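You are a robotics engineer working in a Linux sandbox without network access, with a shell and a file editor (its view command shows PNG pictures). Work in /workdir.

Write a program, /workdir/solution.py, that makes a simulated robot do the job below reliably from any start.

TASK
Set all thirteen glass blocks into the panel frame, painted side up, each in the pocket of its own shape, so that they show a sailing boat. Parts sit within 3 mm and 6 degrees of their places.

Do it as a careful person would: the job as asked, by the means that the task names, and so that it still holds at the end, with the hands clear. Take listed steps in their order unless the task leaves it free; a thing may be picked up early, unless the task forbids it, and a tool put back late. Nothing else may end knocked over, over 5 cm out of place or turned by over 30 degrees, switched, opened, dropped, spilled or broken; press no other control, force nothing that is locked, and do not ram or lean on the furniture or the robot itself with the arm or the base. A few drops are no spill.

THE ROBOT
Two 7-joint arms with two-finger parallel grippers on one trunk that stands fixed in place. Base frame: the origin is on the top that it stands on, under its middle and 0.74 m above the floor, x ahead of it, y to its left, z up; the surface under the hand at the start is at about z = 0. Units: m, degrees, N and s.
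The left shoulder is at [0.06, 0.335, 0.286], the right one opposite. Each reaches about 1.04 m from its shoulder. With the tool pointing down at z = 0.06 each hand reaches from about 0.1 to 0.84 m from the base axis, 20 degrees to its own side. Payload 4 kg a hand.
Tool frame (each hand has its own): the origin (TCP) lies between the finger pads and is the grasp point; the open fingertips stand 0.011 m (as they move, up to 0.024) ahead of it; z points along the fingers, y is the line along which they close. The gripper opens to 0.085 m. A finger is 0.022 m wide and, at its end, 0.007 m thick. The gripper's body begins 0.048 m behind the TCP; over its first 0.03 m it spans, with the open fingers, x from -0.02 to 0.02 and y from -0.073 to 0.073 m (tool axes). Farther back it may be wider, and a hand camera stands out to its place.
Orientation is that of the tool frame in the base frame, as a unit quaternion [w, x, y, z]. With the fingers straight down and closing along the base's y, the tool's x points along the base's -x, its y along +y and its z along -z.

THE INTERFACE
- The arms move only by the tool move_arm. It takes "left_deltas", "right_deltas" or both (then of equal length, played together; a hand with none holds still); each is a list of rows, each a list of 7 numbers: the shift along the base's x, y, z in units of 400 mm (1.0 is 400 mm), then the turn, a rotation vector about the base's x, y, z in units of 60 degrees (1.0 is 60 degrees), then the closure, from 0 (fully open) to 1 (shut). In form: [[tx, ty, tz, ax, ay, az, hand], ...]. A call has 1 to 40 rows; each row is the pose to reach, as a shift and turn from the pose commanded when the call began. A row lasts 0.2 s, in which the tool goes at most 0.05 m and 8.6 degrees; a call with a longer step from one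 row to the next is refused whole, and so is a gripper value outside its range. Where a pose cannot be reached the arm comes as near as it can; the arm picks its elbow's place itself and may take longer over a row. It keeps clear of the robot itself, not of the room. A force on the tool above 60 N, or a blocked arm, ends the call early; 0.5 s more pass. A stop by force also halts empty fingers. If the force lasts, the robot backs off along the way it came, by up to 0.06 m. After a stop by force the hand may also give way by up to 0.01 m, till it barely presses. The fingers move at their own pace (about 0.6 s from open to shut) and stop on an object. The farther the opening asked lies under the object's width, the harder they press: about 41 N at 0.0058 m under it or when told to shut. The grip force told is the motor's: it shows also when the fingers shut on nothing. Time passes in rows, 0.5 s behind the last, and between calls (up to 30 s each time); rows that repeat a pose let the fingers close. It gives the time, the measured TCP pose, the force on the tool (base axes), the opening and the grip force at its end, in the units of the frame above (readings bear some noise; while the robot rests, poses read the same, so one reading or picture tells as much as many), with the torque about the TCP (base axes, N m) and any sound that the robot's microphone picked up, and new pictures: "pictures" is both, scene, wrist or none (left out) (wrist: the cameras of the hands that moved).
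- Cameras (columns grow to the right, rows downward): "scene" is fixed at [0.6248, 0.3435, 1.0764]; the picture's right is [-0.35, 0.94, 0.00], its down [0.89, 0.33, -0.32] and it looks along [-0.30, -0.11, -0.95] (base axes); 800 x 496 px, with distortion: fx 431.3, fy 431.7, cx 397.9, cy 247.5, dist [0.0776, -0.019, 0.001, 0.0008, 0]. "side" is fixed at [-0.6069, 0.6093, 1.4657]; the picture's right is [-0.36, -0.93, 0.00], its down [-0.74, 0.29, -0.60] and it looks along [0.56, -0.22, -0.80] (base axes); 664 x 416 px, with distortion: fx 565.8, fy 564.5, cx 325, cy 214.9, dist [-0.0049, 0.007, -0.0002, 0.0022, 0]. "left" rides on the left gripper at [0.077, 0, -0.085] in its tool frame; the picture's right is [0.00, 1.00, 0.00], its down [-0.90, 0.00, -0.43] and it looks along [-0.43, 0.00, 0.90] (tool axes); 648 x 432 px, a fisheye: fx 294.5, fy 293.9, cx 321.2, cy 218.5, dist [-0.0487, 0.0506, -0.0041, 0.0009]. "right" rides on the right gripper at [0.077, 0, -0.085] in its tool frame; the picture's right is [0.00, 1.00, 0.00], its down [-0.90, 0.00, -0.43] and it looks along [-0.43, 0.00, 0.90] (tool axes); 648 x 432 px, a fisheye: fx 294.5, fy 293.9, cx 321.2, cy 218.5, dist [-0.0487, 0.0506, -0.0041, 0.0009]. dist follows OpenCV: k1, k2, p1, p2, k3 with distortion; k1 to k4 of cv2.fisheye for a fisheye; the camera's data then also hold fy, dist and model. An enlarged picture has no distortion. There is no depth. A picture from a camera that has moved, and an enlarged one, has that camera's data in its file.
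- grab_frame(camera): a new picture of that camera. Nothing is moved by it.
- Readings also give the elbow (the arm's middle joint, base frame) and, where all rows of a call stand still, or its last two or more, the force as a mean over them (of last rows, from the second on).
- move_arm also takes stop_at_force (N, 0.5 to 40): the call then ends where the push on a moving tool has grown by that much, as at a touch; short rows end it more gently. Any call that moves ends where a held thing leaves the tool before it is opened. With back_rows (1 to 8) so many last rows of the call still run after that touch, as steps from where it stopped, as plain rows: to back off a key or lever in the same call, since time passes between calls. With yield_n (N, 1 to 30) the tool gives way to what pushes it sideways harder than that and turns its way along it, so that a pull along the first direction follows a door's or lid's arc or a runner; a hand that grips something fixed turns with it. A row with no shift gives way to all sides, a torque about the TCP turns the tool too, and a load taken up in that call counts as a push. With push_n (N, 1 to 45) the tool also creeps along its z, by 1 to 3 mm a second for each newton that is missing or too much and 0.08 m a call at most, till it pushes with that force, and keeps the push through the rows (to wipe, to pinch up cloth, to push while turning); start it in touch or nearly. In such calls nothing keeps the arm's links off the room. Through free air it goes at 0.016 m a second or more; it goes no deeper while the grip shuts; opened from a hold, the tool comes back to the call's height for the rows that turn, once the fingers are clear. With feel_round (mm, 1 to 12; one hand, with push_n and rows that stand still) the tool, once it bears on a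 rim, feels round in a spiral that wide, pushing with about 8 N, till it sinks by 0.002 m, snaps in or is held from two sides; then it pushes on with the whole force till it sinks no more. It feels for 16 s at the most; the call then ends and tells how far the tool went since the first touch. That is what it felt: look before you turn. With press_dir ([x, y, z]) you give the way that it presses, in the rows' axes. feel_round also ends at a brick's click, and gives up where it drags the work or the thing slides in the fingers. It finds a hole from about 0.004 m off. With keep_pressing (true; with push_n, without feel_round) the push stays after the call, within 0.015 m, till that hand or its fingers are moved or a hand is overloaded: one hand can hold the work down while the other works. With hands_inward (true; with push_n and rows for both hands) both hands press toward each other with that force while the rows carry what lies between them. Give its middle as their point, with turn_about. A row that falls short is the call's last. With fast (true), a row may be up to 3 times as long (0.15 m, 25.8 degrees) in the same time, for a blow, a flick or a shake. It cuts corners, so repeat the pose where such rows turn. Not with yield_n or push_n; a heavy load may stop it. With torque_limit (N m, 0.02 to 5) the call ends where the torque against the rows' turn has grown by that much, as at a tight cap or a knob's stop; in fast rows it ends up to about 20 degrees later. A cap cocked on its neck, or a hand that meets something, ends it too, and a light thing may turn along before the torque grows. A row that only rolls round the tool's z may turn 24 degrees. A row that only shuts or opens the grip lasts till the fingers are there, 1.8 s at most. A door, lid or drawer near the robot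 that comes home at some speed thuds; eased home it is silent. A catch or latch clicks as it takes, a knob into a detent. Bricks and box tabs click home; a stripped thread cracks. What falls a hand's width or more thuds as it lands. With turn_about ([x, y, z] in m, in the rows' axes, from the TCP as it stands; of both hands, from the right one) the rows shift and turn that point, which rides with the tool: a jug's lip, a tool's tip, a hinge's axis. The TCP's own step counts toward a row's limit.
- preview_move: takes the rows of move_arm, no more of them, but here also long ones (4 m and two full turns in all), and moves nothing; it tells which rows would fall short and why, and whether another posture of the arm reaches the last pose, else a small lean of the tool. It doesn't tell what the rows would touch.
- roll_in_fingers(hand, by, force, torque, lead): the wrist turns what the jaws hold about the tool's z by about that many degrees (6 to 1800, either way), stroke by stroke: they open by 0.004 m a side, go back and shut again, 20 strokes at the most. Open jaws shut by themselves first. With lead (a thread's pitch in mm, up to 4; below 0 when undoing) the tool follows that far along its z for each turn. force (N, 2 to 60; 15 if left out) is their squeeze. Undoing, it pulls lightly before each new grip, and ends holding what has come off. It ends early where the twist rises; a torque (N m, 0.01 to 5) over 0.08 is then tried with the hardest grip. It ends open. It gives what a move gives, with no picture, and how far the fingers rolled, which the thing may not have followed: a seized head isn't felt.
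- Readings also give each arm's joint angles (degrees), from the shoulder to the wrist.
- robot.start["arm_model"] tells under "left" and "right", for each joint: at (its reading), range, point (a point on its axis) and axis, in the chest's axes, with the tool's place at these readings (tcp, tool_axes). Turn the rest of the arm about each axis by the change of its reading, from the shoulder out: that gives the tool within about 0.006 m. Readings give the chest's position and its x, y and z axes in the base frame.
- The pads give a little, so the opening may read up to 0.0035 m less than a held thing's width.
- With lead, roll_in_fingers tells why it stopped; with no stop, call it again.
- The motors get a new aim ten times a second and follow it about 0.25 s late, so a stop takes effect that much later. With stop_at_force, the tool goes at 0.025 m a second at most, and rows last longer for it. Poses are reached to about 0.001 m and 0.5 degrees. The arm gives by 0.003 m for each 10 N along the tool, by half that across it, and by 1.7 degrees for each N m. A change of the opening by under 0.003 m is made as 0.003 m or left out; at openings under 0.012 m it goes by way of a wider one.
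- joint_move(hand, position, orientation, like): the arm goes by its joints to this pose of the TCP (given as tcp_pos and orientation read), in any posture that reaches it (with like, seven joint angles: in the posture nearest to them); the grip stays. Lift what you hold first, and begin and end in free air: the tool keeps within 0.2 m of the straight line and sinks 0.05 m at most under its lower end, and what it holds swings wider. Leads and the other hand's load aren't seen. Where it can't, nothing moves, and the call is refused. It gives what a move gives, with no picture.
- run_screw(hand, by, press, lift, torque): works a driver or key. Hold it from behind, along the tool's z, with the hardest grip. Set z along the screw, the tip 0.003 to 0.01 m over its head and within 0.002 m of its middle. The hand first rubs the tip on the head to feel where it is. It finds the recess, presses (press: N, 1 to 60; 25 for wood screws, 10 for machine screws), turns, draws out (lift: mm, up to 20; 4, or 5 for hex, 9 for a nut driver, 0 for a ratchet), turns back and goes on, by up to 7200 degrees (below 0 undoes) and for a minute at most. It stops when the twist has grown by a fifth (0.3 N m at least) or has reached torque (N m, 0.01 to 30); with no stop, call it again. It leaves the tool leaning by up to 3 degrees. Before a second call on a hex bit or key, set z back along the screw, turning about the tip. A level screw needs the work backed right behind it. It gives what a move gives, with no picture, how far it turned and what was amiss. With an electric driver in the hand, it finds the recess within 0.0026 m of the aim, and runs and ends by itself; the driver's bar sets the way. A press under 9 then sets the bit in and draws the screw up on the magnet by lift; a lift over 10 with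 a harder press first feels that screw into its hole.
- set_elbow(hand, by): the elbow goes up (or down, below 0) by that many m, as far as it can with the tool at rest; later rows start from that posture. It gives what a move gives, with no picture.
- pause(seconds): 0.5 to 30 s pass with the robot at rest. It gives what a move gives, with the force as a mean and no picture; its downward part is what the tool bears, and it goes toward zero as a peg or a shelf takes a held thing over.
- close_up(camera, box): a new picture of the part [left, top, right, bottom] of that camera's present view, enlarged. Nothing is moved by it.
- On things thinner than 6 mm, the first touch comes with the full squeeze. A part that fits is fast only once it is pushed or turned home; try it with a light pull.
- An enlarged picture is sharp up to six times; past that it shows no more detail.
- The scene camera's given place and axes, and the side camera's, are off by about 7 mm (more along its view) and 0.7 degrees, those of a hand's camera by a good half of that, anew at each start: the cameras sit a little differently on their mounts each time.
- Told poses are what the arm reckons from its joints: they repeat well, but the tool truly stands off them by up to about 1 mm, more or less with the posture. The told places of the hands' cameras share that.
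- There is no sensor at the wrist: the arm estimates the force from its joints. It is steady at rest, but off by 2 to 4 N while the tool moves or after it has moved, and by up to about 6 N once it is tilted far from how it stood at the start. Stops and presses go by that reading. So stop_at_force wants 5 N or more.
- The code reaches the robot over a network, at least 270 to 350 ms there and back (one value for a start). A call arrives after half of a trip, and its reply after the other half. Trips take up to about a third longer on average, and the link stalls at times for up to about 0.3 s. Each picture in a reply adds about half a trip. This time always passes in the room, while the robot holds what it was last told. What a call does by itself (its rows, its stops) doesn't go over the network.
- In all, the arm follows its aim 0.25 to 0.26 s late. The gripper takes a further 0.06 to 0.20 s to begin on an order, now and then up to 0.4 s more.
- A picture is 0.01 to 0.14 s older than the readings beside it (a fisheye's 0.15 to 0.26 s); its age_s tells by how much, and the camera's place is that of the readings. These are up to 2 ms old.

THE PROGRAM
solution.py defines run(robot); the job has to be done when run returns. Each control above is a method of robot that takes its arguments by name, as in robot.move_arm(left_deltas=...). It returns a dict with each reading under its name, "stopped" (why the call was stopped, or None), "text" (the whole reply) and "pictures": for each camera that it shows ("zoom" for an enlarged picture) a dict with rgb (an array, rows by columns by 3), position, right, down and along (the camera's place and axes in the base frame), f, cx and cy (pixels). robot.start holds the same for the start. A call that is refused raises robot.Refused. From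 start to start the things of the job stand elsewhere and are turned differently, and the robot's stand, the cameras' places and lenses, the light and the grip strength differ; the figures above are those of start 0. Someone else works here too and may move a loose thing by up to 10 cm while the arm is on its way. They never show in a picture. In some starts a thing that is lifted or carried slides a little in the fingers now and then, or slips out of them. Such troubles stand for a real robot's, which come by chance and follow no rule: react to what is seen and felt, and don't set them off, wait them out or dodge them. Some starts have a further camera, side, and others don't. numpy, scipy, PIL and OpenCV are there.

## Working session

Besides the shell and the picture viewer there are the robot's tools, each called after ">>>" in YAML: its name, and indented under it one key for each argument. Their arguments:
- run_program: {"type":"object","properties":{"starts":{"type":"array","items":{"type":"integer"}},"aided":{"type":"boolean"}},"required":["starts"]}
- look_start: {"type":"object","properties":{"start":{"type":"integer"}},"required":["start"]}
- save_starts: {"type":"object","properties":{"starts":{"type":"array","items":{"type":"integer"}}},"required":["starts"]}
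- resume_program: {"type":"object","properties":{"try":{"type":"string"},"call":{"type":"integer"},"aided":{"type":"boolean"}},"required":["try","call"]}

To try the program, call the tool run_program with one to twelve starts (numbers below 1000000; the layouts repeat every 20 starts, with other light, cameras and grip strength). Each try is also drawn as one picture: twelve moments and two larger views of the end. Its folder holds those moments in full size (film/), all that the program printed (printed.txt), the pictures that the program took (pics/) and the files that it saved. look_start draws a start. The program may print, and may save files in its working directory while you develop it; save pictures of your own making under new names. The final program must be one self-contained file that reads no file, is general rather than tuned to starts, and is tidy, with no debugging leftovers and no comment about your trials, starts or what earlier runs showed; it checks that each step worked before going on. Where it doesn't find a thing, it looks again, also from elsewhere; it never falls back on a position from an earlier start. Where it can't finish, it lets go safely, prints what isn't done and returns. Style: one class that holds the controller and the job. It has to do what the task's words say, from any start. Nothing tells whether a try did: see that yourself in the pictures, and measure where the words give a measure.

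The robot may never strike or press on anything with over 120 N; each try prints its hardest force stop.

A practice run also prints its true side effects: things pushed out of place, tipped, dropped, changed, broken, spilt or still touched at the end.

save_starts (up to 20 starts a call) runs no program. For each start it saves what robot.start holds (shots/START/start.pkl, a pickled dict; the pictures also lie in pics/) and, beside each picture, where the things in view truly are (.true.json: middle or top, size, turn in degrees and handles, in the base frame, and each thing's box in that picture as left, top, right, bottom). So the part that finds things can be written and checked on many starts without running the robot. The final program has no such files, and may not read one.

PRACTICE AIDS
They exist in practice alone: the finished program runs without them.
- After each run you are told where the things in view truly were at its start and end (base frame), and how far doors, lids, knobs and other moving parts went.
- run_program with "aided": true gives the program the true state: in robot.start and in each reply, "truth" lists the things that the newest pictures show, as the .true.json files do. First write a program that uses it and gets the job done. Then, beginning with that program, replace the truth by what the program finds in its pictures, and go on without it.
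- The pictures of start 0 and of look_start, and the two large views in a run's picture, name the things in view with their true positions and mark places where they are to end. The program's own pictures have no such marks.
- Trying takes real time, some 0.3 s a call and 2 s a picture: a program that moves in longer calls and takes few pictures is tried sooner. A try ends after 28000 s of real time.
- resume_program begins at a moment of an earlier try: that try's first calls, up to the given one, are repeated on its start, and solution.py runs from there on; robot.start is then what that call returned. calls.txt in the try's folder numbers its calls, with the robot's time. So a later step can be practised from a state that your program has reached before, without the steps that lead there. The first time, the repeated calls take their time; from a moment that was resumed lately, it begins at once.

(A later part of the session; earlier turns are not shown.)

>>> run_program:
  starts: [21,26,27,28,29,30,32,33]
  aided: true

```text
start 21: the program ran to its end; ended at 530 s after 246 calls; force stops 0; side effects: none; picture: runs/012_start21/film.png
truly, at the start (base frame, m): panel frame middle [0.31, 0.07, 0.008], turned -90.0 degrees; blue glass block middle [0.496, -0.017, 0.011], turned -73.0 degrees; teal glass block middle [0.374, 0.426, 0.011], turned 84.0 degrees; blue glass block middle [0.195, -0.121, 0.011], turned 8.0 degrees; teal glass block middle [0.178, 0.471, 0.011], turned 171.0 degrees; red glass block middle [0.511, 0.202, 0.011], turned 172.0 degrees; green glass block middle [0.298, -0.16, 0.011], turned -40.0 degrees; blue glass block middle [0.447, 0.324, 0.011], turned -155.0 degrees; white glass block middle [0.504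, -0.093, 0.011], turned 1.0 degrees; orange glass block middle [0.083, 0.105, 0.011], turned -10.0 degrees; blue glass block middle [0.069, -0.115, 0.011], turned -125.0 degrees; blue glass block middle [0.333, -0.281, 0.011], turned -89.0 degrees; cream glass block middle [0.345, 0.283, 0.011], turned -59.0 degrees; yellow glass block middle [0.513, 0.104, 0.011], turned 33.0 degrees
truly, at the end (base frame, m): panel frame middle [0.31, 0.07, 0.008], turned -90.0 degrees; blue glass block middle [0.232, 0.139, 0.018], turned -90.0 degrees; teal glass block middle [0.232, 0.073, 0.018], turned -90.0 degrees; blue glass block middle [0.231, 0.003, 0.018], turned -90.0 degrees; teal glass block middle [0.275, 0.146, 0.018], turned -90.0 degrees; red glass block middle [0.276, 0.073, 0.018], turned -90.0 degrees; green glass block middle [0.276, -0.001, 0.018], turned -89.0 degrees; blue glass block middle [0.328, 0.145, 0.018], turned -90.0 degrees; white glass block middle [0.328, 0.1, 0.018], turned -90.0 degrees; orange glass block middle [0.328, 0.039, 0.018], turned -90.0 degrees; blue glass block middle [0.329, -0.006, 0.018], turned -90.0 degrees; blue glass block middle [0.383, 0.137, 0.018], turned -90.0 degrees; cream glass block middle [0.383, 0.086, 0.018], turned -90.0 degrees; yellow glass block middle [0.384, 0.013, 0.018], turned 90.0 degrees
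All thirteen blocks sit in their pockets.
calls 246 views 58 robot time 528 real 410 cpu 12

start 26: the program ran to its end; ended at 581 s after 291 calls; force stops 0; side effects: none; picture: runs/012_start26/film.png
truly, at the start (base frame, m): panel frame middle [0.401, -0.017, 0.008], turned 0.0 degrees; blue glass block middle [0.127, -0.149, 0.011], turned 73.0 degrees; teal glass block middle [0.163, -0.031, 0.011], turned 82.0 degrees; blue glass block middle [0.059, -0.23, 0.011], turned 7.0 degrees; teal glass block middle [0.485, 0.284, 0.011], turned -177.0 degrees; red glass block middle [0.317, 0.174, 0.011], turned 10.0 degrees; green glass block middle [0.39, -0.232, 0.011], turned -58.0 degrees; blue glass block middle [0.047, 0.217, 0.011], turned 18.0 degrees; white glass block middle [0.246, -0.228, 0.011], turned -45.0 degrees; orange glass block middle [0.138, 0.122, 0.011], turned -74.0 degrees; blue glass block middle [0.396, -0.325, 0.011], turned -127.0 degrees; blue glass block middle [0.258, -0.314, 0.011], turned -34.0 degrees; cream glass block middle [0.206, 0.148, 0.011], turned -62.0 degrees; yellow glass block middle [0.303, 0.331, 0.011], turned 25.0 degrees
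truly, at the end (base frame, m): panel frame middle [0.401, -0.017, 0.008], turned 0.0 degrees; blue glass block middle [0.333, -0.095, 0.018], turned 0.0 degrees; teal glass block middle [0.399, -0.095, 0.018], turned 0.0 degrees; blue glass block middle [0.47, -0.095, 0.018], turned 0.0 degrees; teal glass block middle [0.326, -0.051, 0.018], turned 1.0 degrees; red glass block middle [0.399, -0.05, 0.018], turned 0.0 degrees; green glass block middle [0.473, -0.05, 0.018], turned 0.0 degrees; blue glass block middle [0.326, 0.001, 0.018], turned 0.0 degrees; white glass block middle [0.372, 0.001, 0.018], turned 0.0 degrees; orange glass block middle [0.433, 0.001, 0.018], turned 0.0 degrees; blue glass block middle [0.476, 0.002, 0.018], turned 1.0 degrees; blue glass block middle [0.335, 0.056, 0.018], turned 0.0 degrees; cream glass block middle [0.385, 0.056, 0.018], turned 0.0 degrees; yellow glass block middle [0.458, 0.057, 0.018], turned 1.0 degrees
All thirteen blocks sit in their pockets.
calls 291 views 67 robot time 580 real 485 cpu 15

start 27: the program ran to its end; ended at 511 s after 237 calls; force stops 0; side effects: none; picture: runs/012_start27/film.png
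truly, at the start (base frame, m): panel frame middle [0.31, 0.07, 0.008], turned -90.0 degrees; blue glass block middle [0.369, -0.194, 0.011], turned 118.0 degrees; teal glass block middle [0.512, 0.314, 0.011], turned -142.0 degrees; blue glass block middle [0.135, -0.219, 0.011], turned 17.0 degrees; teal glass block middle [0.192, 0.403, 0.011], turned 69.0 degrees; red glass block middle [0.487, 0.117, 0.011], turned 46.0 degrees; green glass block middle [0.236, -0.132, 0.011], turned 173.0 degrees; blue glass block middle [0.279, 0.348, 0.011], turned 39.0 degrees; white glass block middle [0.547, -0.1, 0.011], turned 74.0 degrees; orange glass block middle [0.176, 0.231, 0.011], turned -156.0 degrees; blue glass block middle [0.04, -0.141, 0.011], turned 13.0 degrees; blue glass block middle [0.473, -0.037, 0.011], turned 71.0 degrees; cream glass block middle [0.306, 0.259, 0.011], turned 149.0 degrees; yellow glass block middle [0.107, 0.04, 0.011], turned 6.0 degrees
truly, at the end (base frame, m): panel frame middle [0.31, 0.07, 0.008], turned -90.0 degrees; blue glass block middle [0.232, 0.138, 0.018], turned -90.0 degrees; teal glass block middle [0.232, 0.072, 0.018], turned -90.0 degrees; blue glass block middle [0.232, 0.003, 0.018], turned -90.0 degrees; teal glass block middle [0.276, 0.146, 0.018], turned -90.0 degrees; red glass block middle [0.276, 0.073, 0.018], turned -90.0 degrees; green glass block middle [0.276, -0.001, 0.018], turned -90.0 degrees; blue glass block middle [0.329, 0.145, 0.018], turned -90.0 degrees; white glass block middle [0.328, 0.1, 0.018], turned -90.0 degrees; orange glass block middle [0.328, 0.038, 0.018], turned -90.0 degrees; blue glass block middle [0.328, -0.005, 0.018], turned -90.0 degrees; blue glass block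 middle [0.383, 0.136, 0.018], turned -90.0 degrees; cream glass block middle [0.383, 0.086, 0.018], turned -90.0 degrees; yellow glass block middle [0.383, 0.013, 0.018], turned -90.0 degrees
All thirteen blocks sit in their pockets.
calls 237 views 58 robot time 510 real 399 cpu 16

start 28: the program ran to its end; ended at 513 s after 233 calls; force stops 0; side effects: none; picture: runs/012_start28/film.png
truly, at the start (base frame, m): panel frame middle [0.323, -0.126, 0.008], turned -91.0 degrees; blue glass block middle [0.59, -0.084, 0.011], turned 72.0 degrees; teal glass block middle [0.171, 0.098, 0.011], turned -49.0 degrees; blue glass block middle [0.249, -0.302, 0.011], turned -81.0 degrees; teal glass block middle [0.17, -0.048, 0.011], turned -109.0 degrees; red glass block middle [0.396, 0.081, 0.011], turned 152.0 degrees; green glass block middle [0.118, -0.219, 0.011], turned 139.0 degrees; blue glass block middle [0.529, -0.205, 0.011], turned -115.0 degrees; white glass block middle [0.484, -0.323, 0.011], turned 113.0 degrees; orange glass block middle [0.323, 0.184, 0.011], turned -159.0 degrees; blue glass block middle [0.251, -0.393, 0.011], turned 74.0 degrees; blue glass block middle [0.34, -0.33, 0.011], turned -4.0 degrees; cream glass block middle [0.222, 0.226, 0.011], turned 25.0 degrees; yellow glass block middle [0.461, 0.193, 0.011], turned 20.0 degrees
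truly, at the end (base frame, m): panel frame middle [0.323, -0.126, 0.008], turned -91.0 degrees; blue glass block middle [0.246, -0.057, 0.018], turned -91.0 degrees; teal glass block middle [0.244, -0.122, 0.018], turned -91.0 degrees; blue glass block middle [0.244, -0.193, 0.018], turned -91.0 degrees; teal glass block middle [0.29, -0.051, 0.018], turned -91.0 degrees; red glass block middle [0.289, -0.124, 0.018], turned -91.0 degrees; green glass block middle [0.288, -0.197, 0.018], turned -91.0 degrees; blue glass block middle [0.342, -0.051, 0.018], turned -91.0 degrees; white glass block middle [0.341, -0.097, 0.018], turned -90.0 degrees; orange glass block middle [0.34, -0.159, 0.018], turned -91.0 degrees; blue glass block middle [0.34, -0.202, 0.018], turned -91.0 degrees; blue glass block middle [0.396, -0.062, 0.018], turned -91.0 degrees; cream glass block middle [0.396, -0.112, 0.018], turned -91.0 degrees; yellow glass block middle [0.396, -0.184, 0.018], turned 89.0 degrees
All thirteen blocks sit in their pockets.
calls 233 views 55 robot time 512 real 398 cpu 10

start 29: the program ran to its end; ended at 540 s after 248 calls; force stops 0; side effects: none; picture: runs/012_start29/film.png
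truly, at the start (base frame, m): panel frame middle [0.375, 0.29, 0.008], turned -135.0 degrees; blue glass block middle [0.184, 0.188, 0.011], turned -64.0 degrees; teal glass block middle [0.604, 0.463, 0.011], turned 70.0 degrees; blue glass block middle [0.274, 0.423, 0.011], turned -154.0 degrees; teal glass block middle [0.615, 0.15, 0.011], turned -52.0 degrees; red glass block middle [0.648, 0.21, 0.011], turned 124.0 degrees; green glass block middle [0.206, 0.091, 0.011], turned 147.0 degrees; blue glass block middle [0.525, 0.397, 0.011], turned 36.0 degrees; white glass block middle [0.366, -0.073, 0.011], turned 13.0 degrees; orange glass block middle [0.604, 0.312, 0.011], turned -90.0 degrees; blue glass block middle [0.527, 0.091, 0.011], turned -39.0 degrees; blue glass block middle [0.291, 0.138, 0.011], turned -16.0 degrees; cream glass block middle [0.517, 0.199, 0.011], turned 95.0 degrees; yellow glass block middle [0.473, 0.524, 0.011], turned 176.0 degrees
truly, at the end (base frame, m): panel frame middle [0.375, 0.29, 0.008], turned -135.0 degrees; blue glass block middle [0.368, 0.393, 0.018], turned -136.0 degrees; teal glass block middle [0.321, 0.347, 0.018], turned -135.0 degrees; blue glass block middle [0.272, 0.297, 0.018], turned -135.0 degrees; teal glass block middle [0.403, 0.367, 0.018], turned -135.0 degrees; red glass block middle [0.353, 0.315, 0.018], turned -135.0 degrees; green glass block middle [0.301, 0.263, 0.018], turned -135.0 degrees; blue glass block middle [0.441, 0.331, 0.018], turned -135.0 degrees; white glass block middle [0.408, 0.298, 0.018], turned -135.0 degrees; orange glass block middle [0.365, 0.254, 0.018], turned -135.0 degrees; blue glass block middle [0.335, 0.224, 0.018], turned -135.0 degrees;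 blue glass block middle [0.474, 0.285, 0.018], turned -135.0 degrees; cream glass block middle [0.438, 0.249, 0.018], turned -135.0 degrees; yellow glass block middle [0.386, 0.198, 0.018], turned -135.0 degrees
All thirteen blocks sit in their pockets.
calls 248 views 64 robot time 538 real 424 cpu 19

start 30: the program ran to its end; ended at 476 s after 238 calls; force stops 0; side effects: none; picture: runs/012_start30/film.png
truly, at the start (base frame, m): panel frame middle [0.426, 0.277, 0.008], turned -129.0 degrees; blue glass block middle [0.414, -0.015, 0.011], turned -113.0 degrees; teal glass block middle [0.402, 0.48, 0.011], turned 44.0 degrees; blue glass block middle [0.315, 0.111, 0.011], turned -120.0 degrees; teal glass block middle [0.648, 0.213, 0.011], turned 4.0 degrees; red glass block middle [0.506, 0.066, 0.011], turned -150.0 degrees; green glass block middle [0.186, 0.04, 0.011], turned -39.0 degrees; blue glass block middle [0.252, 0.35, 0.011], turned 47.0 degrees; white glass block middle [0.267, -0.002, 0.011], turned -98.0 degrees; orange glass block middle [0.521, 0.601, 0.011], turned -147.0 degrees; blue glass block middle [0.115, 0.237, 0.011], turned -61.0 degrees; blue glass block middle [0.248, 0.2, 0.011], turned -136.0 degrees; cream glass block middle [0.495, 0.468, 0.011], turned -113.0 degrees; yellow glass block middle [0.741, 0.296, 0.011], turned -147.0 degrees
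truly, at the end (base frame, m): panel frame middle [0.426, 0.277, 0.008], turned -129.0 degrees; blue glass block middle [0.408, 0.379, 0.018], turned -129.0 degrees; teal glass block middle [0.367, 0.328, 0.018], turned -129.0 degrees; blue glass block middle [0.323, 0.273, 0.018], turned -129.0 degrees; teal glass block middle [0.447, 0.358, 0.018], turned -129.0 degrees; red glass block middle [0.401, 0.3, 0.018], turned -128.0 degrees; green glass block middle [0.355, 0.242, 0.018], turned -129.0 degrees; blue glass block middle [0.487, 0.325, 0.018], turned -129.0 degrees; white glass block middle [0.459, 0.289, 0.018], turned -129.0 degrees; orange glass block middle [0.42, 0.241, 0.018], turned -129.0 degrees; blue glass block middle [0.393, 0.206, 0.018], turned -129.0 degrees; blue glass block middle [0.525, 0.283, 0.018], turned -129.0 degrees; cream glass block middle [0.494, 0.243, 0.018], turned -129.0 degrees; yellow glass block middle [0.448, 0.186, 0.018], turned -129.0 degrees
The pale blue block slipped out of the fingers.
All thirteen blocks sit in their pockets.
calls 238 views 56 robot time 474 real 382 cpu 11

start 32: the program ran to its end; ended at 490 s after 241 calls; force stops 0; side effects: none; picture: runs/012_start32/film.png
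truly, at the start (base frame, m): panel frame middle [0.382, 0.287, 0.008], turned -138.0 degrees; blue glass block middle [0.363, -0.121, 0.011], turned -109.0 degrees; teal glass block middle [0.471, 0.445, 0.011], turned 132.0 degrees; blue glass block middle [0.105, 0.228, 0.011], turned -135.0 degrees; teal glass block middle [0.652, 0.472, 0.011], turned -39.0 degrees; red glass block middle [0.681, 0.254, 0.011], turned 63.0 degrees; green glass block middle [0.195, 0.036, 0.011], turned -67.0 degrees; blue glass block middle [0.592, 0.187, 0.011], turned 164.0 degrees; white glass block middle [0.465, 0.045, 0.011], turned -102.0 degrees; orange glass block middle [0.49, 0.534, 0.011], turned 44.0 degrees; blue glass block middle [0.495, 0.128, 0.011], turned 144.0 degrees; blue glass block middle [0.216, 0.133, 0.011], turned -85.0 degrees; cream glass block middle [0.573, 0.379, 0.011], turned 106.0 degrees; yellow glass block middle [0.731, 0.542, 0.011], turned 4.0 degrees
truly, at the end (base frame, m): panel frame middle [0.382, 0.287, 0.008], turned -138.0 degrees; blue glass block middle [0.381, 0.392, 0.018], turned -138.0 degrees; teal glass block middle [0.332, 0.347, 0.018], turned -137.0 degrees; blue glass block middle [0.279, 0.3, 0.018], turned -137.0 degrees; teal glass block middle [0.415, 0.362, 0.018], turned -138.0 degrees; red glass block middle [0.361, 0.314, 0.018], turned -138.0 degrees; green glass block middle [0.306, 0.266, 0.018], turned -138.0 degrees; blue glass block middle [0.45, 0.325, 0.018], turned -139.0 degrees; white glass block middle [0.416, 0.294, 0.018], turned -138.0 degrees; orange glass block middle [0.37, 0.252, 0.018], turned -138.0 degrees; blue glass block middle [0.337, 0.224, 0.018], turned -138.0 degrees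; blue glass block middle [0.48, 0.278, 0.018], turned -138.0 degrees; cream glass block middle [0.442, 0.244, 0.018], turned -138.0 degrees; yellow glass block middle [0.387, 0.195, 0.018], turned 42.0 degrees
All thirteen blocks sit in their pockets.
calls 241 views 58 robot time 490 real 381 cpu 16

start 33: the program ran to its end; ended at 450 s after 221 calls; force stops 0; side effects: none; picture: runs/012_start33/film.png
truly, at the start (base frame, m): panel frame middle [0.35, 0.096, 0.008], turned -136.0 degrees; blue glass block middle [0.085, -0.083, 0.011], turned -49.0 degrees; teal glass block middle [0.158, 0.17, 0.011], turned 106.0 degrees; blue glass block middle [0.137, 0.058, 0.011], turned -176.0 degrees; teal glass block middle [0.688, 0.053, 0.011], turned 180.0 degrees; red glass block middle [0.705, 0.255, 0.011], turned 147.0 degrees; green glass block middle [0.288, -0.265, 0.011], turned 165.0 degrees; blue glass block middle [0.491, 0.374, 0.011], turned -56.0 degrees; white glass block middle [0.312, -0.125, 0.011], turned -157.0 degrees; orange glass block middle [0.545, 0.054, 0.011], turned 151.0 degrees; blue glass block middle [0.203, -0.058, 0.011], turned -39.0 degrees; blue glass block middle [0.369, -0.21, 0.011], turned 48.0 degrees; cream glass block middle [0.541, 0.213, 0.011], turned -71.0 degrees; yellow glass block middle [0.363, 0.432, 0.011], turned -115.0 degrees
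truly, at the end (base frame, m): panel frame middle [0.35, 0.096, 0.008], turned -136.0 degrees; blue glass block middle [0.345, 0.199, 0.018], turned -136.0 degrees; teal glass block middle [0.297, 0.154, 0.018], turned -136.0 degrees; blue glass block middle [0.247, 0.106, 0.018], turned -136.0 degrees; teal glass block middle [0.38, 0.173, 0.018], turned -136.0 degrees; red glass block middle [0.328, 0.122, 0.018], turned -136.0 degrees; green glass block middle [0.275, 0.071, 0.018], turned -136.0 degrees; blue glass block middle [0.416, 0.135, 0.018], turned -136.0 degrees; white glass block middle [0.384, 0.103, 0.018], turned -136.0 degrees; orange glass block middle [0.339, 0.061, 0.018], turned -136.0 degrees; blue glass block middle [0.308, 0.031, 0.018], turned -136.0 degrees; blue glass block middle [0.448, 0.089, 0.018], turned -136.0 degrees; cream glass block middle [0.411, 0.055, 0.018], turned -137.0 degrees; yellow glass block middle [0.359, 0.004, 0.018], turned -136.0 degrees
All thirteen blocks sit in their pockets.
calls 221 views 57 robot time 450 real 365 cpu 11
```

```bash
cd /workdir/dev; python3 anom.py 012 | sed 's/np.float64//g' | cut -c1-200
```

```text
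===== 012_start21
 11   34.3 [] joint_move left  [0.3625, 0.4101, 0.4244] w 0.0851 F [-0.8, -1.2, -1.0] g 0.1 dq 17.1
 11   34.3 [] = make_room right -> False
 11   34.3 [] = travel right -> False
 85  194.0 [white left [180, 0, 0]] = take -> False
119  267.2 [right sky left [0, 0, 0]] joint_move left  [0.3523, -0.101, 0.9882] w 0.0596 F [-1.6, 1.7, 0.4] g 0.1 dq 7.1
180  395.0 [aqua left [180, 40, 0]] joint_move left  [0.6057, 0.2038, 0.7221] w 0.044 F [-2.3, -0.5, -0.2] g 0.1 dq 6.2
189  421.0 [aqua left [180, 40, 0]] set_down left aqua <476.0 8.0 22.0 y32.5 t0.0> <-16.6 0.0 5.7 y180.0 t140.0>
  seated max [0.6, 0.6, 0.5, 0.0, 0.3, 0.5] F [((6.1), '225', 'let_go'), ((6.2), '117', 'let_go'), ((6.2), '118', 'let_go')] 
  held 1/0 0/1 0/0 1/1 0/1 0/0 2/0 1/0 1/0 -1/0 -0/1 1/0 0/0 
  frame min [(0.93, 142), (0.95, 229), (0.96, 108)] (1.0, 23)
===== 012_start26
 53  116.6 [blue left [50, 30, 0]] set_down left blue <146.0 -160.0 22.0 y7.5 t0.0> <8.8 9.0 8.4 y50.0 t150.0>
214  448.9 [red right [0, 0, 0]] move_arm right 3 [0.4011, -0.05, 0.0508] w 0.0328 F [0.0, -0.1, 1.0] g 32.0  STOP stopped in row 3 (right hand): the force on the tool changed by as much as was asked;
214  448.9 [red right [0, 0, 0]] = lower -> False
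219  456.3 [red right [0, 0, 0]] move_arm right 3 [0.4, -0.05, 0.0508] w 0.0328 F [-1.5, 0.7, 1.3] g 31.8  STOP stopped in row 3 (right hand): the force on the tool changed by as much as was asked; th
219  456.3 [red right [0, 0, 0]] = lower -> False
224  463.6 [red right [0, 0, 0]] = lower -> False
229  471.0 [red right [0, 0, 0]] = lower -> False
234  478.3 [red right [0, 0, 0]] = lower -> False
239  485.6 [red right [0, 0, 0]] move_arm right 3 [0.401, -0.05, 0.051] w 0.0328 F [0.2, 1.3, 1.6] g 31.9  STOP stopped in row 3 (right hand): the force on the tool changed by as much as was asked; th
239  485.6 [red right [0, 0, 0]] = lower -> False
244  493.0 [red right [0, 0, 0]] = lower -> False
249  500.3 [red right [0, 0, 0]] = lower -> False
251  503.2 [red right [0, 0, 0]] = insert -> False (0.7s)
252  508.1 [red right [0, 0, 0]] set_down right red <315.9 175.1 22.0 y9.3 t0.0> <-0.5 0.0 14.1 y0.0 t180.0>
289  574.7 [final] look_for navy <329.7 -94.4 28.9 y0.1 t0.0>
  seated max [1.2, 0.6, 0.4, 0.0, 0.4, 0.5] F [((6.8), '229', 'lower'), ((6.8), '244', 'lower'), ((7.1), '224', 'lower')] 
  held 1/1 1/1 -1/1 0/1 1/1 1/1 -0/0 -1/1 1/1 -0/0 -1/0 1/1 -0/0 0/0 0/0 0/0 0/0 0/1 1/0 0/0 0/1 
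  frame min [(0.63, 88), (0.76, 106), (0.79, 46)] (1.0, 25)
===== 012_start27
  9   23.2 [] joint_move left  [0.3619, 0.4102, 0.4246] w 0.0852 F [0.4, 0.3, -1.1] g 0.0 dq 17.0
  9   23.2 [] = make_room right -> False
  9   23.2 [] = travel right -> False
136  287.9 [cream right [0, 0, 0]] joint_move left  [0.5528, 0.0612, 0.9051] w 0.044 F [-3.0, 1.0, 1.0] g 0.1 dq 7.7
159  337.0 [yellow right [0, 24, 0]] = take -> False
160  337.0 [yellow right [0, 24, 0]] = fits_anyhow yellow -> [] (0.6s)
160  337.0 [yellow right [0, 24, 0]] = inspect -> False (0.7s)
160  337.0 [yellow right [0, 24, 0]] look_for yellow <108.0 39.5 22.0 y6.0 t0.0>
181  392.3 [aqua left [0, 40, 0]] joint_move left  [0.6024, 0.3401, 0.7318] w 0.044 F [-2.2, 0.2, 0.1] g 0.1 dq 11.5
181  392.3 [aqua left [0, 40, 0]] = travel left -> False
235  504.3 [final] look_for yellow <383.4 12.1 28.8 y-90.0 t0.0>
  seated max [0.7, 0.6, 0.4, 0.1, 0.3, 0.5] F [((3.9), '180', 'let_go'), ((5.1), '137', 'let_go'), ((5.1), '213', 'let_go')] 
  held -0/0 0/0 0/1 0/0 1/1 1/1 1/1 -0/1 1/0 0/1 1/0 -0/0 1/0 
  frame min [(0.52, 50), (0.81, 84), (0.97, 113)] (1.0, 32)
===== 012_start28
119  276.0 [right sky left [0, 8, 0]] joint_move right  [0.5297, -0.0347, 0.9022] w 0.0502 F [3.7, -2.1, -2.7] g 0.0 dq 9.4
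231  507.5 [final] look_for pale blue <396.4 -58.3 29.1 y-90.7 t0.0>
  seated max [0.8, 0.7, 0.3, 0.1, 0.3, 0.6] F [((5.7), '42', 'let_go'), ((6.3), '120', 'let_go'), ((6.7), '58', 'let_go')] 
  held 1/0 -0/0 -0/0 1/1 -0/1 0/1 -0/0 -0/0 -0/0 1/1 0/0 0/1 1/1 
  frame min [(0.86, 96), (0.96, 153), (0.96, 174)] (1.0, 29)
===== 012_start29
 10   33.5 [] joint_move left  [0.2823, 0.5504, 0.424] w 0.0853 F [0.7, -1.6, -0.1] g 0.0 dq 8.3
 76  190.7 [left sky left [180, 0, 0]] = take -> False
233  506.3 [final] look_for navy <370.7 396.1 28.8 y-134.9 t0.0>
238  517.9 [final] look_for pale blue <476.2 288.0 28.8 y-134.9 t0.0>
  seated max [1.2, 0.6, 0.9, 0.2, 0.3, 0.6] F [((6.6), '168', 'let_go'), ((7.6), '33', 'let_go'), ((7.9), '95', 'let_go')] 
  held 2/0 0/1 3/2 0/1 0/1 0/0 1/1 1/1 1/1 6/0 -0/1 -0/1 0/1 
  frame min [(0.0, 0), (0.0, 0), (0.0, 0)] (0.0, 0)
===== 012_start30
  8   21.4 [] joint_move left  [0.4625, 0.412, 0.4358] w 0.0853 F [-0.6, 0.7, 0.1] g 0.0 dq 6.7
 64  142.3 [left sky left [0, 32, 0]] joint_move right  [0.1594, 0.0548, 1.1261] w 0.034 F [-1.9, 1.5, -0.9] g 0.0 dq 6.7
 66  147.2 [left sky left [0, 32, 0]] joint_move left  [0.4035, 0.495, 0.4574] w 0.034 F [-1.0, 0.6, 0.6] g 0.0 dq 6.4
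112  236.5 [right sky right [180, -16, 0]] joint_move right  [0.2347, 0.2237, 0.9382] w 0.034 F [-1.2, 0.4, -0.3] g 0.0 dq 11.0
112  236.5 [right sky right [180, -16, 0]] = travel right -> False
136  289.8 [pale blue right [0, 16, 0]] move_arm right 23 [0.3129, 0.215, 0.0825] w 0.0127 F [-0.7, 0.2, -0.7] g 0.1  STOP stopped in row 9 (right hand): the held thing left the tool; the commanded po
137  291.6 [pale blue right [0, 16, 0]] look_for pale blue <316.1 218.2 22.0 y-134.6 t0.0>
214  437.4 [green right [0, 0, 0]] joint_move left  [0.2822, 0.5507, 0.4245] w 0.038 F [-1.3, 0.6, 0.0] g 0.0 dq 6.3
  seated max [0.8, 0.6, 0.3, 0.0, 0.3, 0.5] F [((3.6), '65', 'let_go'), ((4.2), '73', 'take'), ((4.5), '72', 'take')] 
  held 0/0 0/0 5/1 0/0 0/1 0/0 2/0 0/0 0/0 -0/1 0/1 1/1 1/0 
  frame min [(0.86, 51), (0.88, 136), (0.94, 167)] (1.0, 33)
===== 012_start32
  8   27.4 [] joint_move left  [0.4579, 0.4094, 0.434] w 0.0852 F [1.3, 0.7, 0.7] g 0.1 dq 7.5
 27   74.3 [navy left [180, 0, 0]] = take -> False
235  475.1 [final] look_for navy <382.1 394.4 28.9 y-137.9 t0.0>
  seated max [0.6, 1.1, 0.9, 0.1, 0.3, 0.8] F [((3.0), '76', 'lower'), ((3.7), '59', 'let_go'), ((4.1), '60', 'let_go')] 
  held 0/0 -1/1 1/0 -1/1 -0/1 0/0 1/0 -1/1 1/1 0/0 0/1 0/0 0/0 
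  frame min [(0.89, 87), (0.93, 152), (0.94, 124)] (1.0, 34)
===== 012_start33
 10   31.2 [] joint_move left  [0.3319, 0.4858, 0.4246] w 0.0853 F [0.0, -0.5, 0.2] g 0.0 dq 10.9
 10   31.2 [] = make_room right -> False
 10   31.2 [] = travel right -> False
142  300.7 [cream left [0, 0, 0]] = take -> False
219  442.0 [final] look_for blue <246.5 103.2 29.0 y-136.0 t0.0>
  seated max [0.7, 0.5, 0.4, 0.1, 0.3, 0.6] F [((2.9), '192', 'take'), ((3.1), '199', 'let_go'), ((3.2), '72', 'take')] 
  held 0/0 1/1 2/1 0/1 0/1 1/0 1/0 0/1 -0/1 0/0 0/1 1/0 -0/0 
  frame min [(0.88, 144), (0.97, 130), (0.97, 170)] (1.0, 29)
```

View /workdir/runs/012_start29/film.png

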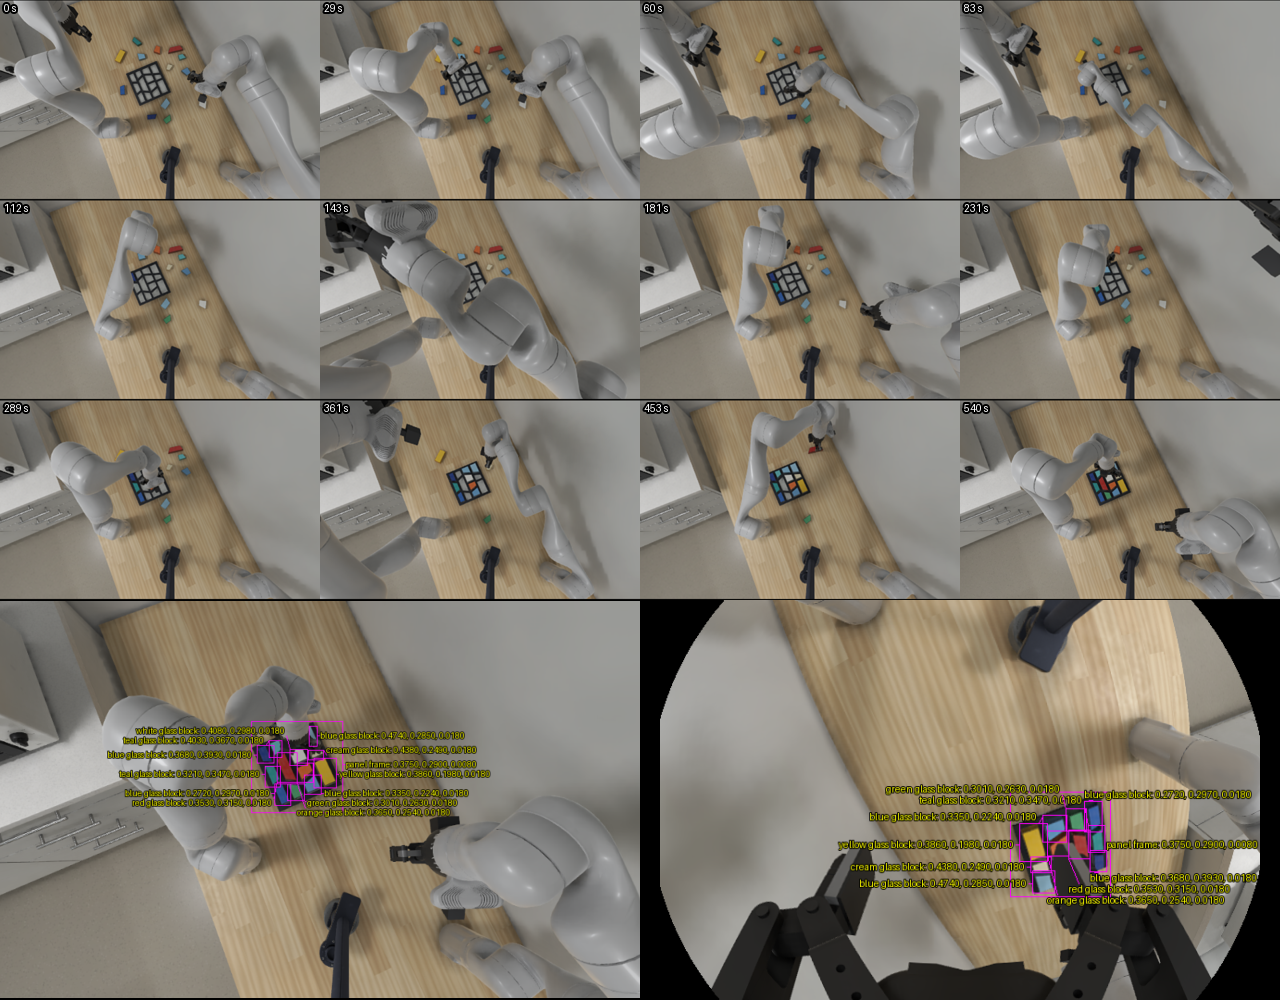

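```bash
cd /workdir/dev; awk '$1>=205 && $1<=229' ../runs/012_start26/trace.txt | sed 's/ q \[[^]]*\]//' | cut -c1-250 | head -70; awk '$1>=252 && $1<=272' ../runs/012_start26/trace.txt | grep -v paint | sed 's/ q \[[^]]*\]//' | cut -c1-220
```

```text
205  431.9     joint_move right  [0.3157, 0.1738, 0.1159] w 0.0445 F [0.3, 1.3, 2.1] g 0.0 dq 0.6 
205  431.9   = travel right -> True 
205  431.9   inspect right red [0.316, 0.174, 0.022] 0.0841
206  431.9     view 45 right zoom
206  431.9       paint red fit(<315.9 175.1 21.7 y9.3 t0.3> s=1.00 n=150 e=0.10 {0: 1.0, 1: 1.0, 2: 1.0, 3: 1.0})
206  431.9     = fit_resting red -> <315.9 175.1 21.7 y9.3 t0.3> 
206  431.9     note red <315.9 175.1 21.7 y9.3 t0.3>  
206  431.9   = inspect -> True 
207  431.9   = in_reach right -> True 
207  431.9   take right red <315.9 175.1 22.0 y9.3 t0.0> ns
208  434.4     move_arm right 4 [0.3153, 0.175, 0.0706] w 0.0473 F [-0.7, 0.7, 1.4] g 0.0  
209  436.9     move_arm right 3 [0.3154, 0.1753, 0.0366] w 0.0473 F [-0.1, 0.6, 0.8] g 0.0  
210  438.7     move_arm right 3 [0.3154, 0.1752, 0.0367] w 0.0328 F [0.6, 0.2, 1.7] g 31.8  
210  438.7   = take -> True 
211  444.2   move_arm right 23 [0.3968, -0.0515, 0.0804] w 0.0328 F [-0.5, 1.2, -1.0] g 31.7  
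211  444.2   insert right red <-0.5 0.0 14.1 y0.0 t180.0>
212  444.2     view 46 right zoom
212  444.2       paint red fit(<397.6 -50.7 65.4 y-0.3 t0.6> s=0.95 n=142 e=0.15 {0: 0.95, 1: 1.0, 2: 0.9, 3: 1.0})
212  444.2     = fit_held red -> <397.6 -50.7 65.4 y-0.3 t0.6> 
212  444.2     = fit_frame <401.2 -17.1 15.0 y0.3 t0.0> -> fit(<404.2 -15.8 15.0 y0.3 t0.0> s=0.79 n=46 e=0.14 {0: 1.0, 1: 0.0, 7: 1.0}) 
212  444.2     lower right <399.5 -50.7 81.0 y26.6 t179.6> <399.7 -50.6 44.0 y26.6 t179.6> 0.0027
213  447.1       move_arm right 3 [0.3998, -0.0501, 0.0548] w 0.0328 F [0.7, 0.1, 0.6] g 32.0  
214  448.9       move_arm right 3 [0.4011, -0.05, 0.0508] w 0.0328 F [0.0, -0.1, 1.0] g 32.0  STOP stopped in row 3 (right hand): the force on the tool changed by as much as was asked; the commanded pose now lies on the row's line, as far along as th
214  448.9     = lower -> False 
215  450.6     move_arm right 4 [0.3996, -0.0507, 0.0813] w 0.0328 F [-0.5, 1.1, -0.7] g 31.8  
215  450.6     = is_free right -> True 
216  451.8     move_arm right 2 [0.3994, -0.0508, 0.081] w 0.0328 F [-0.5, 1.0, -0.8] g 31.8  
217  451.8     view 47 right zoom
217  451.8       paint red fit(<400.4 -49.9 66.5 y0.3 t0.2> s=0.97 n=145 e=0.17 {0: 0.98, 1: 1.0, 2: 0.94, 3: 1.0})
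217  451.8     = fit_held red -> <400.4 -49.9 66.5 y0.3 t0.2> 
217  451.8     = fit_frame <404.2 -15.8 15.0 y0.3 t0.0> -> fit(<404.6 -15.9 15.0 y0.3 t0.0> s=0.81 n=48 e=0.18 {0: 1.0, 1: 0.0, 4: 1.0, 6: 1.0, 7: 1.0}) 
217  451.8     lower right <399.9 -50.8 80.5 y27.9 t179.7> <400.0 -50.7 43.5 y27.9 t179.7> 0.0031
218  454.7       move_arm right 3 [0.3997, -0.0512, 0.0544] w 0.0328 F [0.4, 0.3, 0.7] g 32.2  
219  456.3       move_arm right 3 [0.4, -0.05, 0.0508] w 0.0328 F [-1.5, 0.7, 1.3] g 31.8  STOP stopped in row 3 (right hand): the force on the tool changed by as much as was asked; the commanded pose now lies on the row's line, as far along as the t
219  456.3     = lower -> False 
220  457.9     move_arm right 4 [0.4002, -0.0509, 0.0811] w 0.0328 F [1.1, 0.9, -0.1] g 31.6  
220  457.9     = is_free right -> True 
221  459.2     move_arm right 2 [0.4004, -0.0508, 0.0802] w 0.0328 F [1.1, 1.1, 0.0] g 31.7  
222  459.2     view 48 right zoom
222  459.2       paint red fit(<401.2 -50.0 65.8 y0.3 t0.2> s=0.95 n=142 e=0.15 {0: 0.95, 1: 1.0, 2: 0.9, 3: 1.0})
222  459.2     = fit_held red -> <401.2 -50.0 65.8 y0.3 t0.2> 
222  459.2     = fit_frame <404.6 -15.9 15.0 y0.3 t0.0> -> fit(<404.5 -15.9 15.0 y0.3 t0.0> s=0.83 n=48 e=0.16 {0: 1.0, 1: 0.0, 4: 1.0, 6: 1.0, 7: 1.0}) 
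222  459.2     lower right <400.0 -50.6 80.3 y-10.2 t179.7> <400.1 -50.6 43.3 y-10.2 t179.7> 0.0032
223  462.1       move_arm right 3 [0.4001, -0.0509, 0.0542] w 0.0328 F [-0.8, 0.5, 1.0] g 32.0  
224  463.6       move_arm right 3 [0.3987, -0.0496, 0.0491] w 0.0328 F [-2.4, -0.2, 6.7] g 32.2  
224  463.6     = lower -> False 
225  465.3     move_arm right 4 [0.4015, -0.0515, 0.0778] w 0.0328 F [-0.2, 0.8, -0.8] g 31.2  
225  465.3     = is_free right -> True 
226  466.6     move_arm right 2 [0.3995, -0.0503, 0.08] w 0.0328 F [0.7, 0.7, -0.8] g 32.4  
227  466.6     view 49 right zoom
227  466.6       paint red fit(<400.4 -49.6 65.6 y-0.1 t0.3> s=0.95 n=143 e=0.15 {0: 0.95, 1: 1.0, 2: 0.92, 3: 1.0})
227  466.6     = fit_held red -> <400.4 -49.6 65.6 y-0.1 t0.3> 
227  466.6     = fit_frame <404.5 -15.9 15.0 y0.3 t0.0> -> fit(<404.4 -15.9 15.0 y0.3 t0.0> s=0.79 n=46 e=0.14 {0: 1.0, 1: 0.0, 4: 1.0, 6: 1.0, 7: 0.83}) 
227  466.6     lower right <399.9 -50.5 80.4 y-87.9 t179.8> <400.0 -50.6 43.4 y-87.9 t179.8> 0.0032
228  469.4       move_arm right 3 [0.3997, -0.0509, 0.0544] w 0.0328 F [0.4, 1.1, 0.1] g 31.3  
229  471.0       move_arm right 3 [0.3993, -0.0493, 0.0493] w 0.0328 F [-1.9, 2.4, 6.1] g 32.1  
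229  471.0     = lower -> False 
252  508.1   move_arm right 20 [0.3149, 0.1749, 0.0802] w 0.0328 F [-0.6, 1.5, 0.8] g 31.7  
252  508.1   set_down right red <315.9 175.1 22.0 y9.3 t0.0> <-0.5 0.0 14.1 y0.0 t180.0>
253  510.9     move_arm right 4 [0.3156, 0.1751, 0.0365] w 0.0328 F [-1.8, -1.1, 5.0] g 31.8  
253  510.9     let_go right red <315.9 175.1 22.0 y9.3 t0.0>
254  513.4       move_arm right 3 [0.3156, 0.1751, 0.0367] w 0.038 F [-1.0, -0.1, 2.7] g 0.0  
255  515.5       move_arm right 6 [0.3155, 0.1753, 0.1149] w 0.038 F [-0.2, 0.3, 1.0] g 0.1  
255  515.5       inspect right red [0.316, 0.175, 0.022] 0.0941
256  515.5         view 54 right zoom
256  515.5         = fit_resting red -> <315.8 175.8 21.8 y9.3 t0.3> 
256  515.5         note red <315.8 175.8 21.8 y9.3 t0.3>  
256  515.5       = inspect -> True 
256  515.5 = direct_plan red -> plan(right kind=[180.0, 0.0, 0.0] gcost=0.18 turn=-9 b=0 l=0 gap=0.042 cost=0.31 q=[63.0, 45.0, -0.0, 76.0, 0.0, 59.0, -54.0] goal=<401.1 -49.9 28.9 y0.3 t0.0>) 
256  515.5 transfer red plan(right kind=[180.0, 0.0, 0.0] gcost=0.18 turn=-9 b=0 l=0 gap=0.042 cost=0.31 q=[63.0, 45.0, -0.0, 76.0, 0.0, 59.0, -54.0] goal=<401.1 -49.9 28.9 y0.3 t0.0>)
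256  515.5     = make_room right -> True 
257  526.0     joint_move right  [0.3156, 0.1758, 0.1159] w 0.038 F [1.0, -0.6, 0.8] g 0.0 dq 0.3 
257  526.0   = travel right -> True 
257  526.0   inspect right red [0.316, 0.176, 0.022] 0.0841
258  526.0     view 55 right zoom
258  526.0     = fit_resting red -> <316.3 175.5 22.0 y9.3 t0.1> 
258  526.0     note red <316.3 175.5 22.0 y9.3 t0.1>  
258  526.0   = inspect -> True 
259  526.0   = in_reach right -> True 
259  526.0   take right red <316.3 175.5 22.0 y9.3 t0.0> ns
260  528.6     move_arm right 4 [0.3154, 0.1755, 0.0707] w 0.0473 F [0.4, 0.5, 2.1] g 0.1  
261  531.0     move_arm right 3 [0.316, 0.1757, 0.0366] w 0.0473 F [-0.4, 0.0, 2.0] g 0.0  
262  532.7     move_arm right 3 [0.3159, 0.1757, 0.0365] w 0.0328 F [0.1, 0.4, 2.5] g 31.5  
262  532.7   = take -> True 
263  538.1   move_arm right 23 [0.401, -0.0506, 0.0799] w 0.0328 F [1.1, 1.0, -0.6] g 32.0  
263  538.1   insert right red <-0.5 -0.0 14.1 y0.0 t180.0>
264  538.1     view 56 right zoom
264  538.1     = fit_held red -> <401.3 -50.3 65.8 y0.0 t0.2> 
264  538.1     = fit_frame <404.7 -15.9 15.0 y0.3 t0.0> -> fit(<401.6 -16.3 15.0 y0.1 t0.0> s=1.00 n=89 e=0.22 {0: 1.0, 3: 1.0, 4: 1.0, 5: 1.0, 6: 1.0, 7: 1.0}) 
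264  538.1     lower right <397.8 -50.9 80.1 y26.8 t179.6> <397.7 -50.7 43.1 y26.8 t179.6> 0.0036
265  541.0       move_arm right 3 [0.3973, -0.0509, 0.054] w 0.0328 F [0.6, -0.2, 1.2] g 32.1  
266  542.5       move_arm right 3 [0.3981, -0.0503, 0.047] w 0.0328 F [-0.1, 1.0, 0.6] g 31.5  
266  542.5     = lower -> True 
266  542.5     let_go right red <398.0 -50.3 29.0 y0.1 t0.0>
267  544.2       move_arm right 3 [0.3981, -0.0502, 0.0471] w 0.038 F [0.1, 1.1, 2.8] g 0.0  
268  546.2       move_arm right 6 [0.3981, -0.0502, 0.1274] w 0.038 F [0.5, 0.1, -0.1] g 0.0  
268  546.2       inspect right red [0.398, -0.05, 0.029] 0.0941
269  546.2         view 57 right zoom
269  546.2         = fit_resting red -> <398.0 -49.9 29.3 y0.2 t0.0> 
269  546.2         = fit_frame <401.6 -16.3 15.0 y0.1 t0.0> -> fit(<401.2 -16.4 15.1 y0.1 t0.0> s=1.00 n=107 e=0.26 {0: 1.0, 3: 1.0, 4: 1.0, 5: 1.0, 6: 1.0, 7: 1.0}) 
269  546.2         note red <398.0 -49.9 29.3 y0.2 t0.0> SEATED (array([0.42, 0.53, 0.26]), array([0.  , 0.01, 0.07]))
269  546.2       = inspect -> True 
269  546.2   = insert -> True 
269  546.2 = direct_plan green -> plan(right kind=[180.0, 0.0, 0.0] gcost=0.18 turn=60 b=0 l=0 gap=0.034 cost=0.42 q=[15.0, 22.0, -0.0, 121.0, 0.0, 37.0, -75.0] goal=<477.3 -50.2 29.1 y0.1 t0.0>) 
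269  546.2 transfer green plan(right kind=[180.0, 0.0, 0.0] gcost=0.18 turn=60 b=0 l=0 gap=0.034 cost=0.42 q=[15.0, 22.0, -0.0, 121.0, 0.0, 37.0, -75.0] goal=<477.3 -50.2 29.1 y0.1 t0.0>)
269  546.2     = make_room right -> True 
270  549.8     joint_move right  [0.393, -0.238, 0.1158] w 0.038 F [0.4, 1.3, 1.2] g 0.0 dq 1.2 
270  549.8   = travel right -> True 
270  549.8   inspect right green [0.392, -0.236, 0.022] 0.0659
271  549.8     view 58 right zoom
271  549.8     = fit_resting green -> <392.4 -235.3 22.1 y-57.7 t0.2> 
271  549.8     note green <392.4 -235.3 22.1 y-57.7 t0.2>  
271  549.8   = inspect -> True 
272  549.8   = in_reach right -> True 
272  549.8   take right green <392.4 -235.3 22.0 y-57.7 t0.0> ns
```

```bash
cd /workdir/dev; python3 t_ff.py 012_start26 46 47; grep -n "fit_frame" ../runs/012_start2[679]/trace.txt | awk '{for(i=1;i<=NF;i++) if($i ~ /^s=/){split($i,a,"="); if(a[2]<0.85) print}}' | cut -c1-250 | grep -v "start26/trace.txt:6[0-9][0-9]"
```

```text
012_start26 46 red 0.79 46 {0: 1.0, 1: 0.0, 7: 1.0}
012_start26 47 red 0.81 48 {0: 1.0, 1: 0.0, 4: 1.0, 6: 1.0, 7: 1.0}
../runs/012_start26/trace.txt:385:132  281.9     = fit_frame <400.7 -15.8 15.0 y0.1 t0.0> -> fit(<401.2 -15.8 15.1 y0.1 t0.0> s=0.76 n=106 e=0.17 {1: 1.0, 4: 0.98, 5: 1.0, 6: 1.0, 7: 0.14}) 
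../runs/012_start26/trace.txt:590:212  444.2     = fit_frame <401.2 -17.1 15.0 y0.3 t0.0> -> fit(<404.2 -15.8 15.0 y0.3 t0.0> s=0.79 n=46 e=0.14 {0: 1.0, 1: 0.0, 7: 1.0}) 
../runs/012_start26/trace.txt:774:285  574.7   = fit_frame <401.5 -16.2 15.0 y0.2 t0.0> -> fit(<401.3 -16.2 14.9 y0.1 t0.0> s=0.63 n=88 e=0.08 {0: 1.0, 1: 0.06, 2: 1.0, 3: 1.0}) 
../runs/012_start27/trace.txt:164: 54  123.0     = fit_frame <310.3 69.0 15.0 y-90.0 t0.0> -> fit(<310.0 69.1 15.1 y-89.9 t0.0> s=0.81 n=84 e=0.16 {0: 1.0, 4: 0.44, 5: 0.96, 6: 0.95, 7: 1.0}) 
../runs/012_start27/trace.txt:745:237  509.8       = fit_frame <310.4 69.1 15.0 y-90.0 t0.0> -> fit(<310.4 69.5 15.0 y-90.1 t0.0> s=0.52 n=50 e=0.11 {0: 1.0, 1: 1.0, 2: 0.15}) 
../runs/012_start29/trace.txt:49: 14   43.0   = fit_frame <373.2 291.6 15.0 y-135.1 t0.0> -> fit(<378.1 291.3 12.7 y-135.1 t0.1> s=0.81 n=792 e=0.18 {0: 1.0, 1: 1.0, 2: 1.0, 3: 1.0, 4: 0.43, 5: 0.66, 6: 1.0, 7: 0.98}) 
../runs/012_start29/trace.txt:155: 54  145.8     = fit_frame <374.1 289.2 15.0 y-135.1 t0.0> -> fit(<374.1 289.2 15.0 y-135.1 t0.0> s=0.00 n=0 e=inf {}) 
../runs/012_start29/trace.txt:434:155  360.8     = fit_frame <375.1 289.3 15.0 y-134.9 t0.0> -> fit(<375.1 289.3 15.0 y-134.9 t0.0> s=0.00 n=0 e=inf {}) 
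../runs/012_start29/trace.txt:695:238  517.9       = fit_frame <375.3 290.2 15.0 y-134.9 t0.0> -> fit(<375.3 290.2 15.0 y-134.9 t0.0> s=0.00 n=0 e=inf {}) 
../runs/012_start29/trace.txt:709:240  521.9       = fit_frame <375.3 290.2 15.0 y-134.9 t0.0> -> fit(<374.1 289.2 15.1 y-135.1 t0.0> s=0.79 n=99 e=0.08 {0: 1.0, 2: 1.0, 4: 0.0, 5: 0.0, 6: 1.0, 7: 1.0}) 
../runs/012_start29/trace.txt:742:244  537.5   = fit_frame <374.1 289.2 15.0 y-135.1 t0.0> -> fit(<374.0 289.1 15.1 y-135.1 t0.0> s=0.70 n=87 e=0.04 {0: 1.0, 1: 1.0, 2: 0.34, 3: 1.0}) 
```

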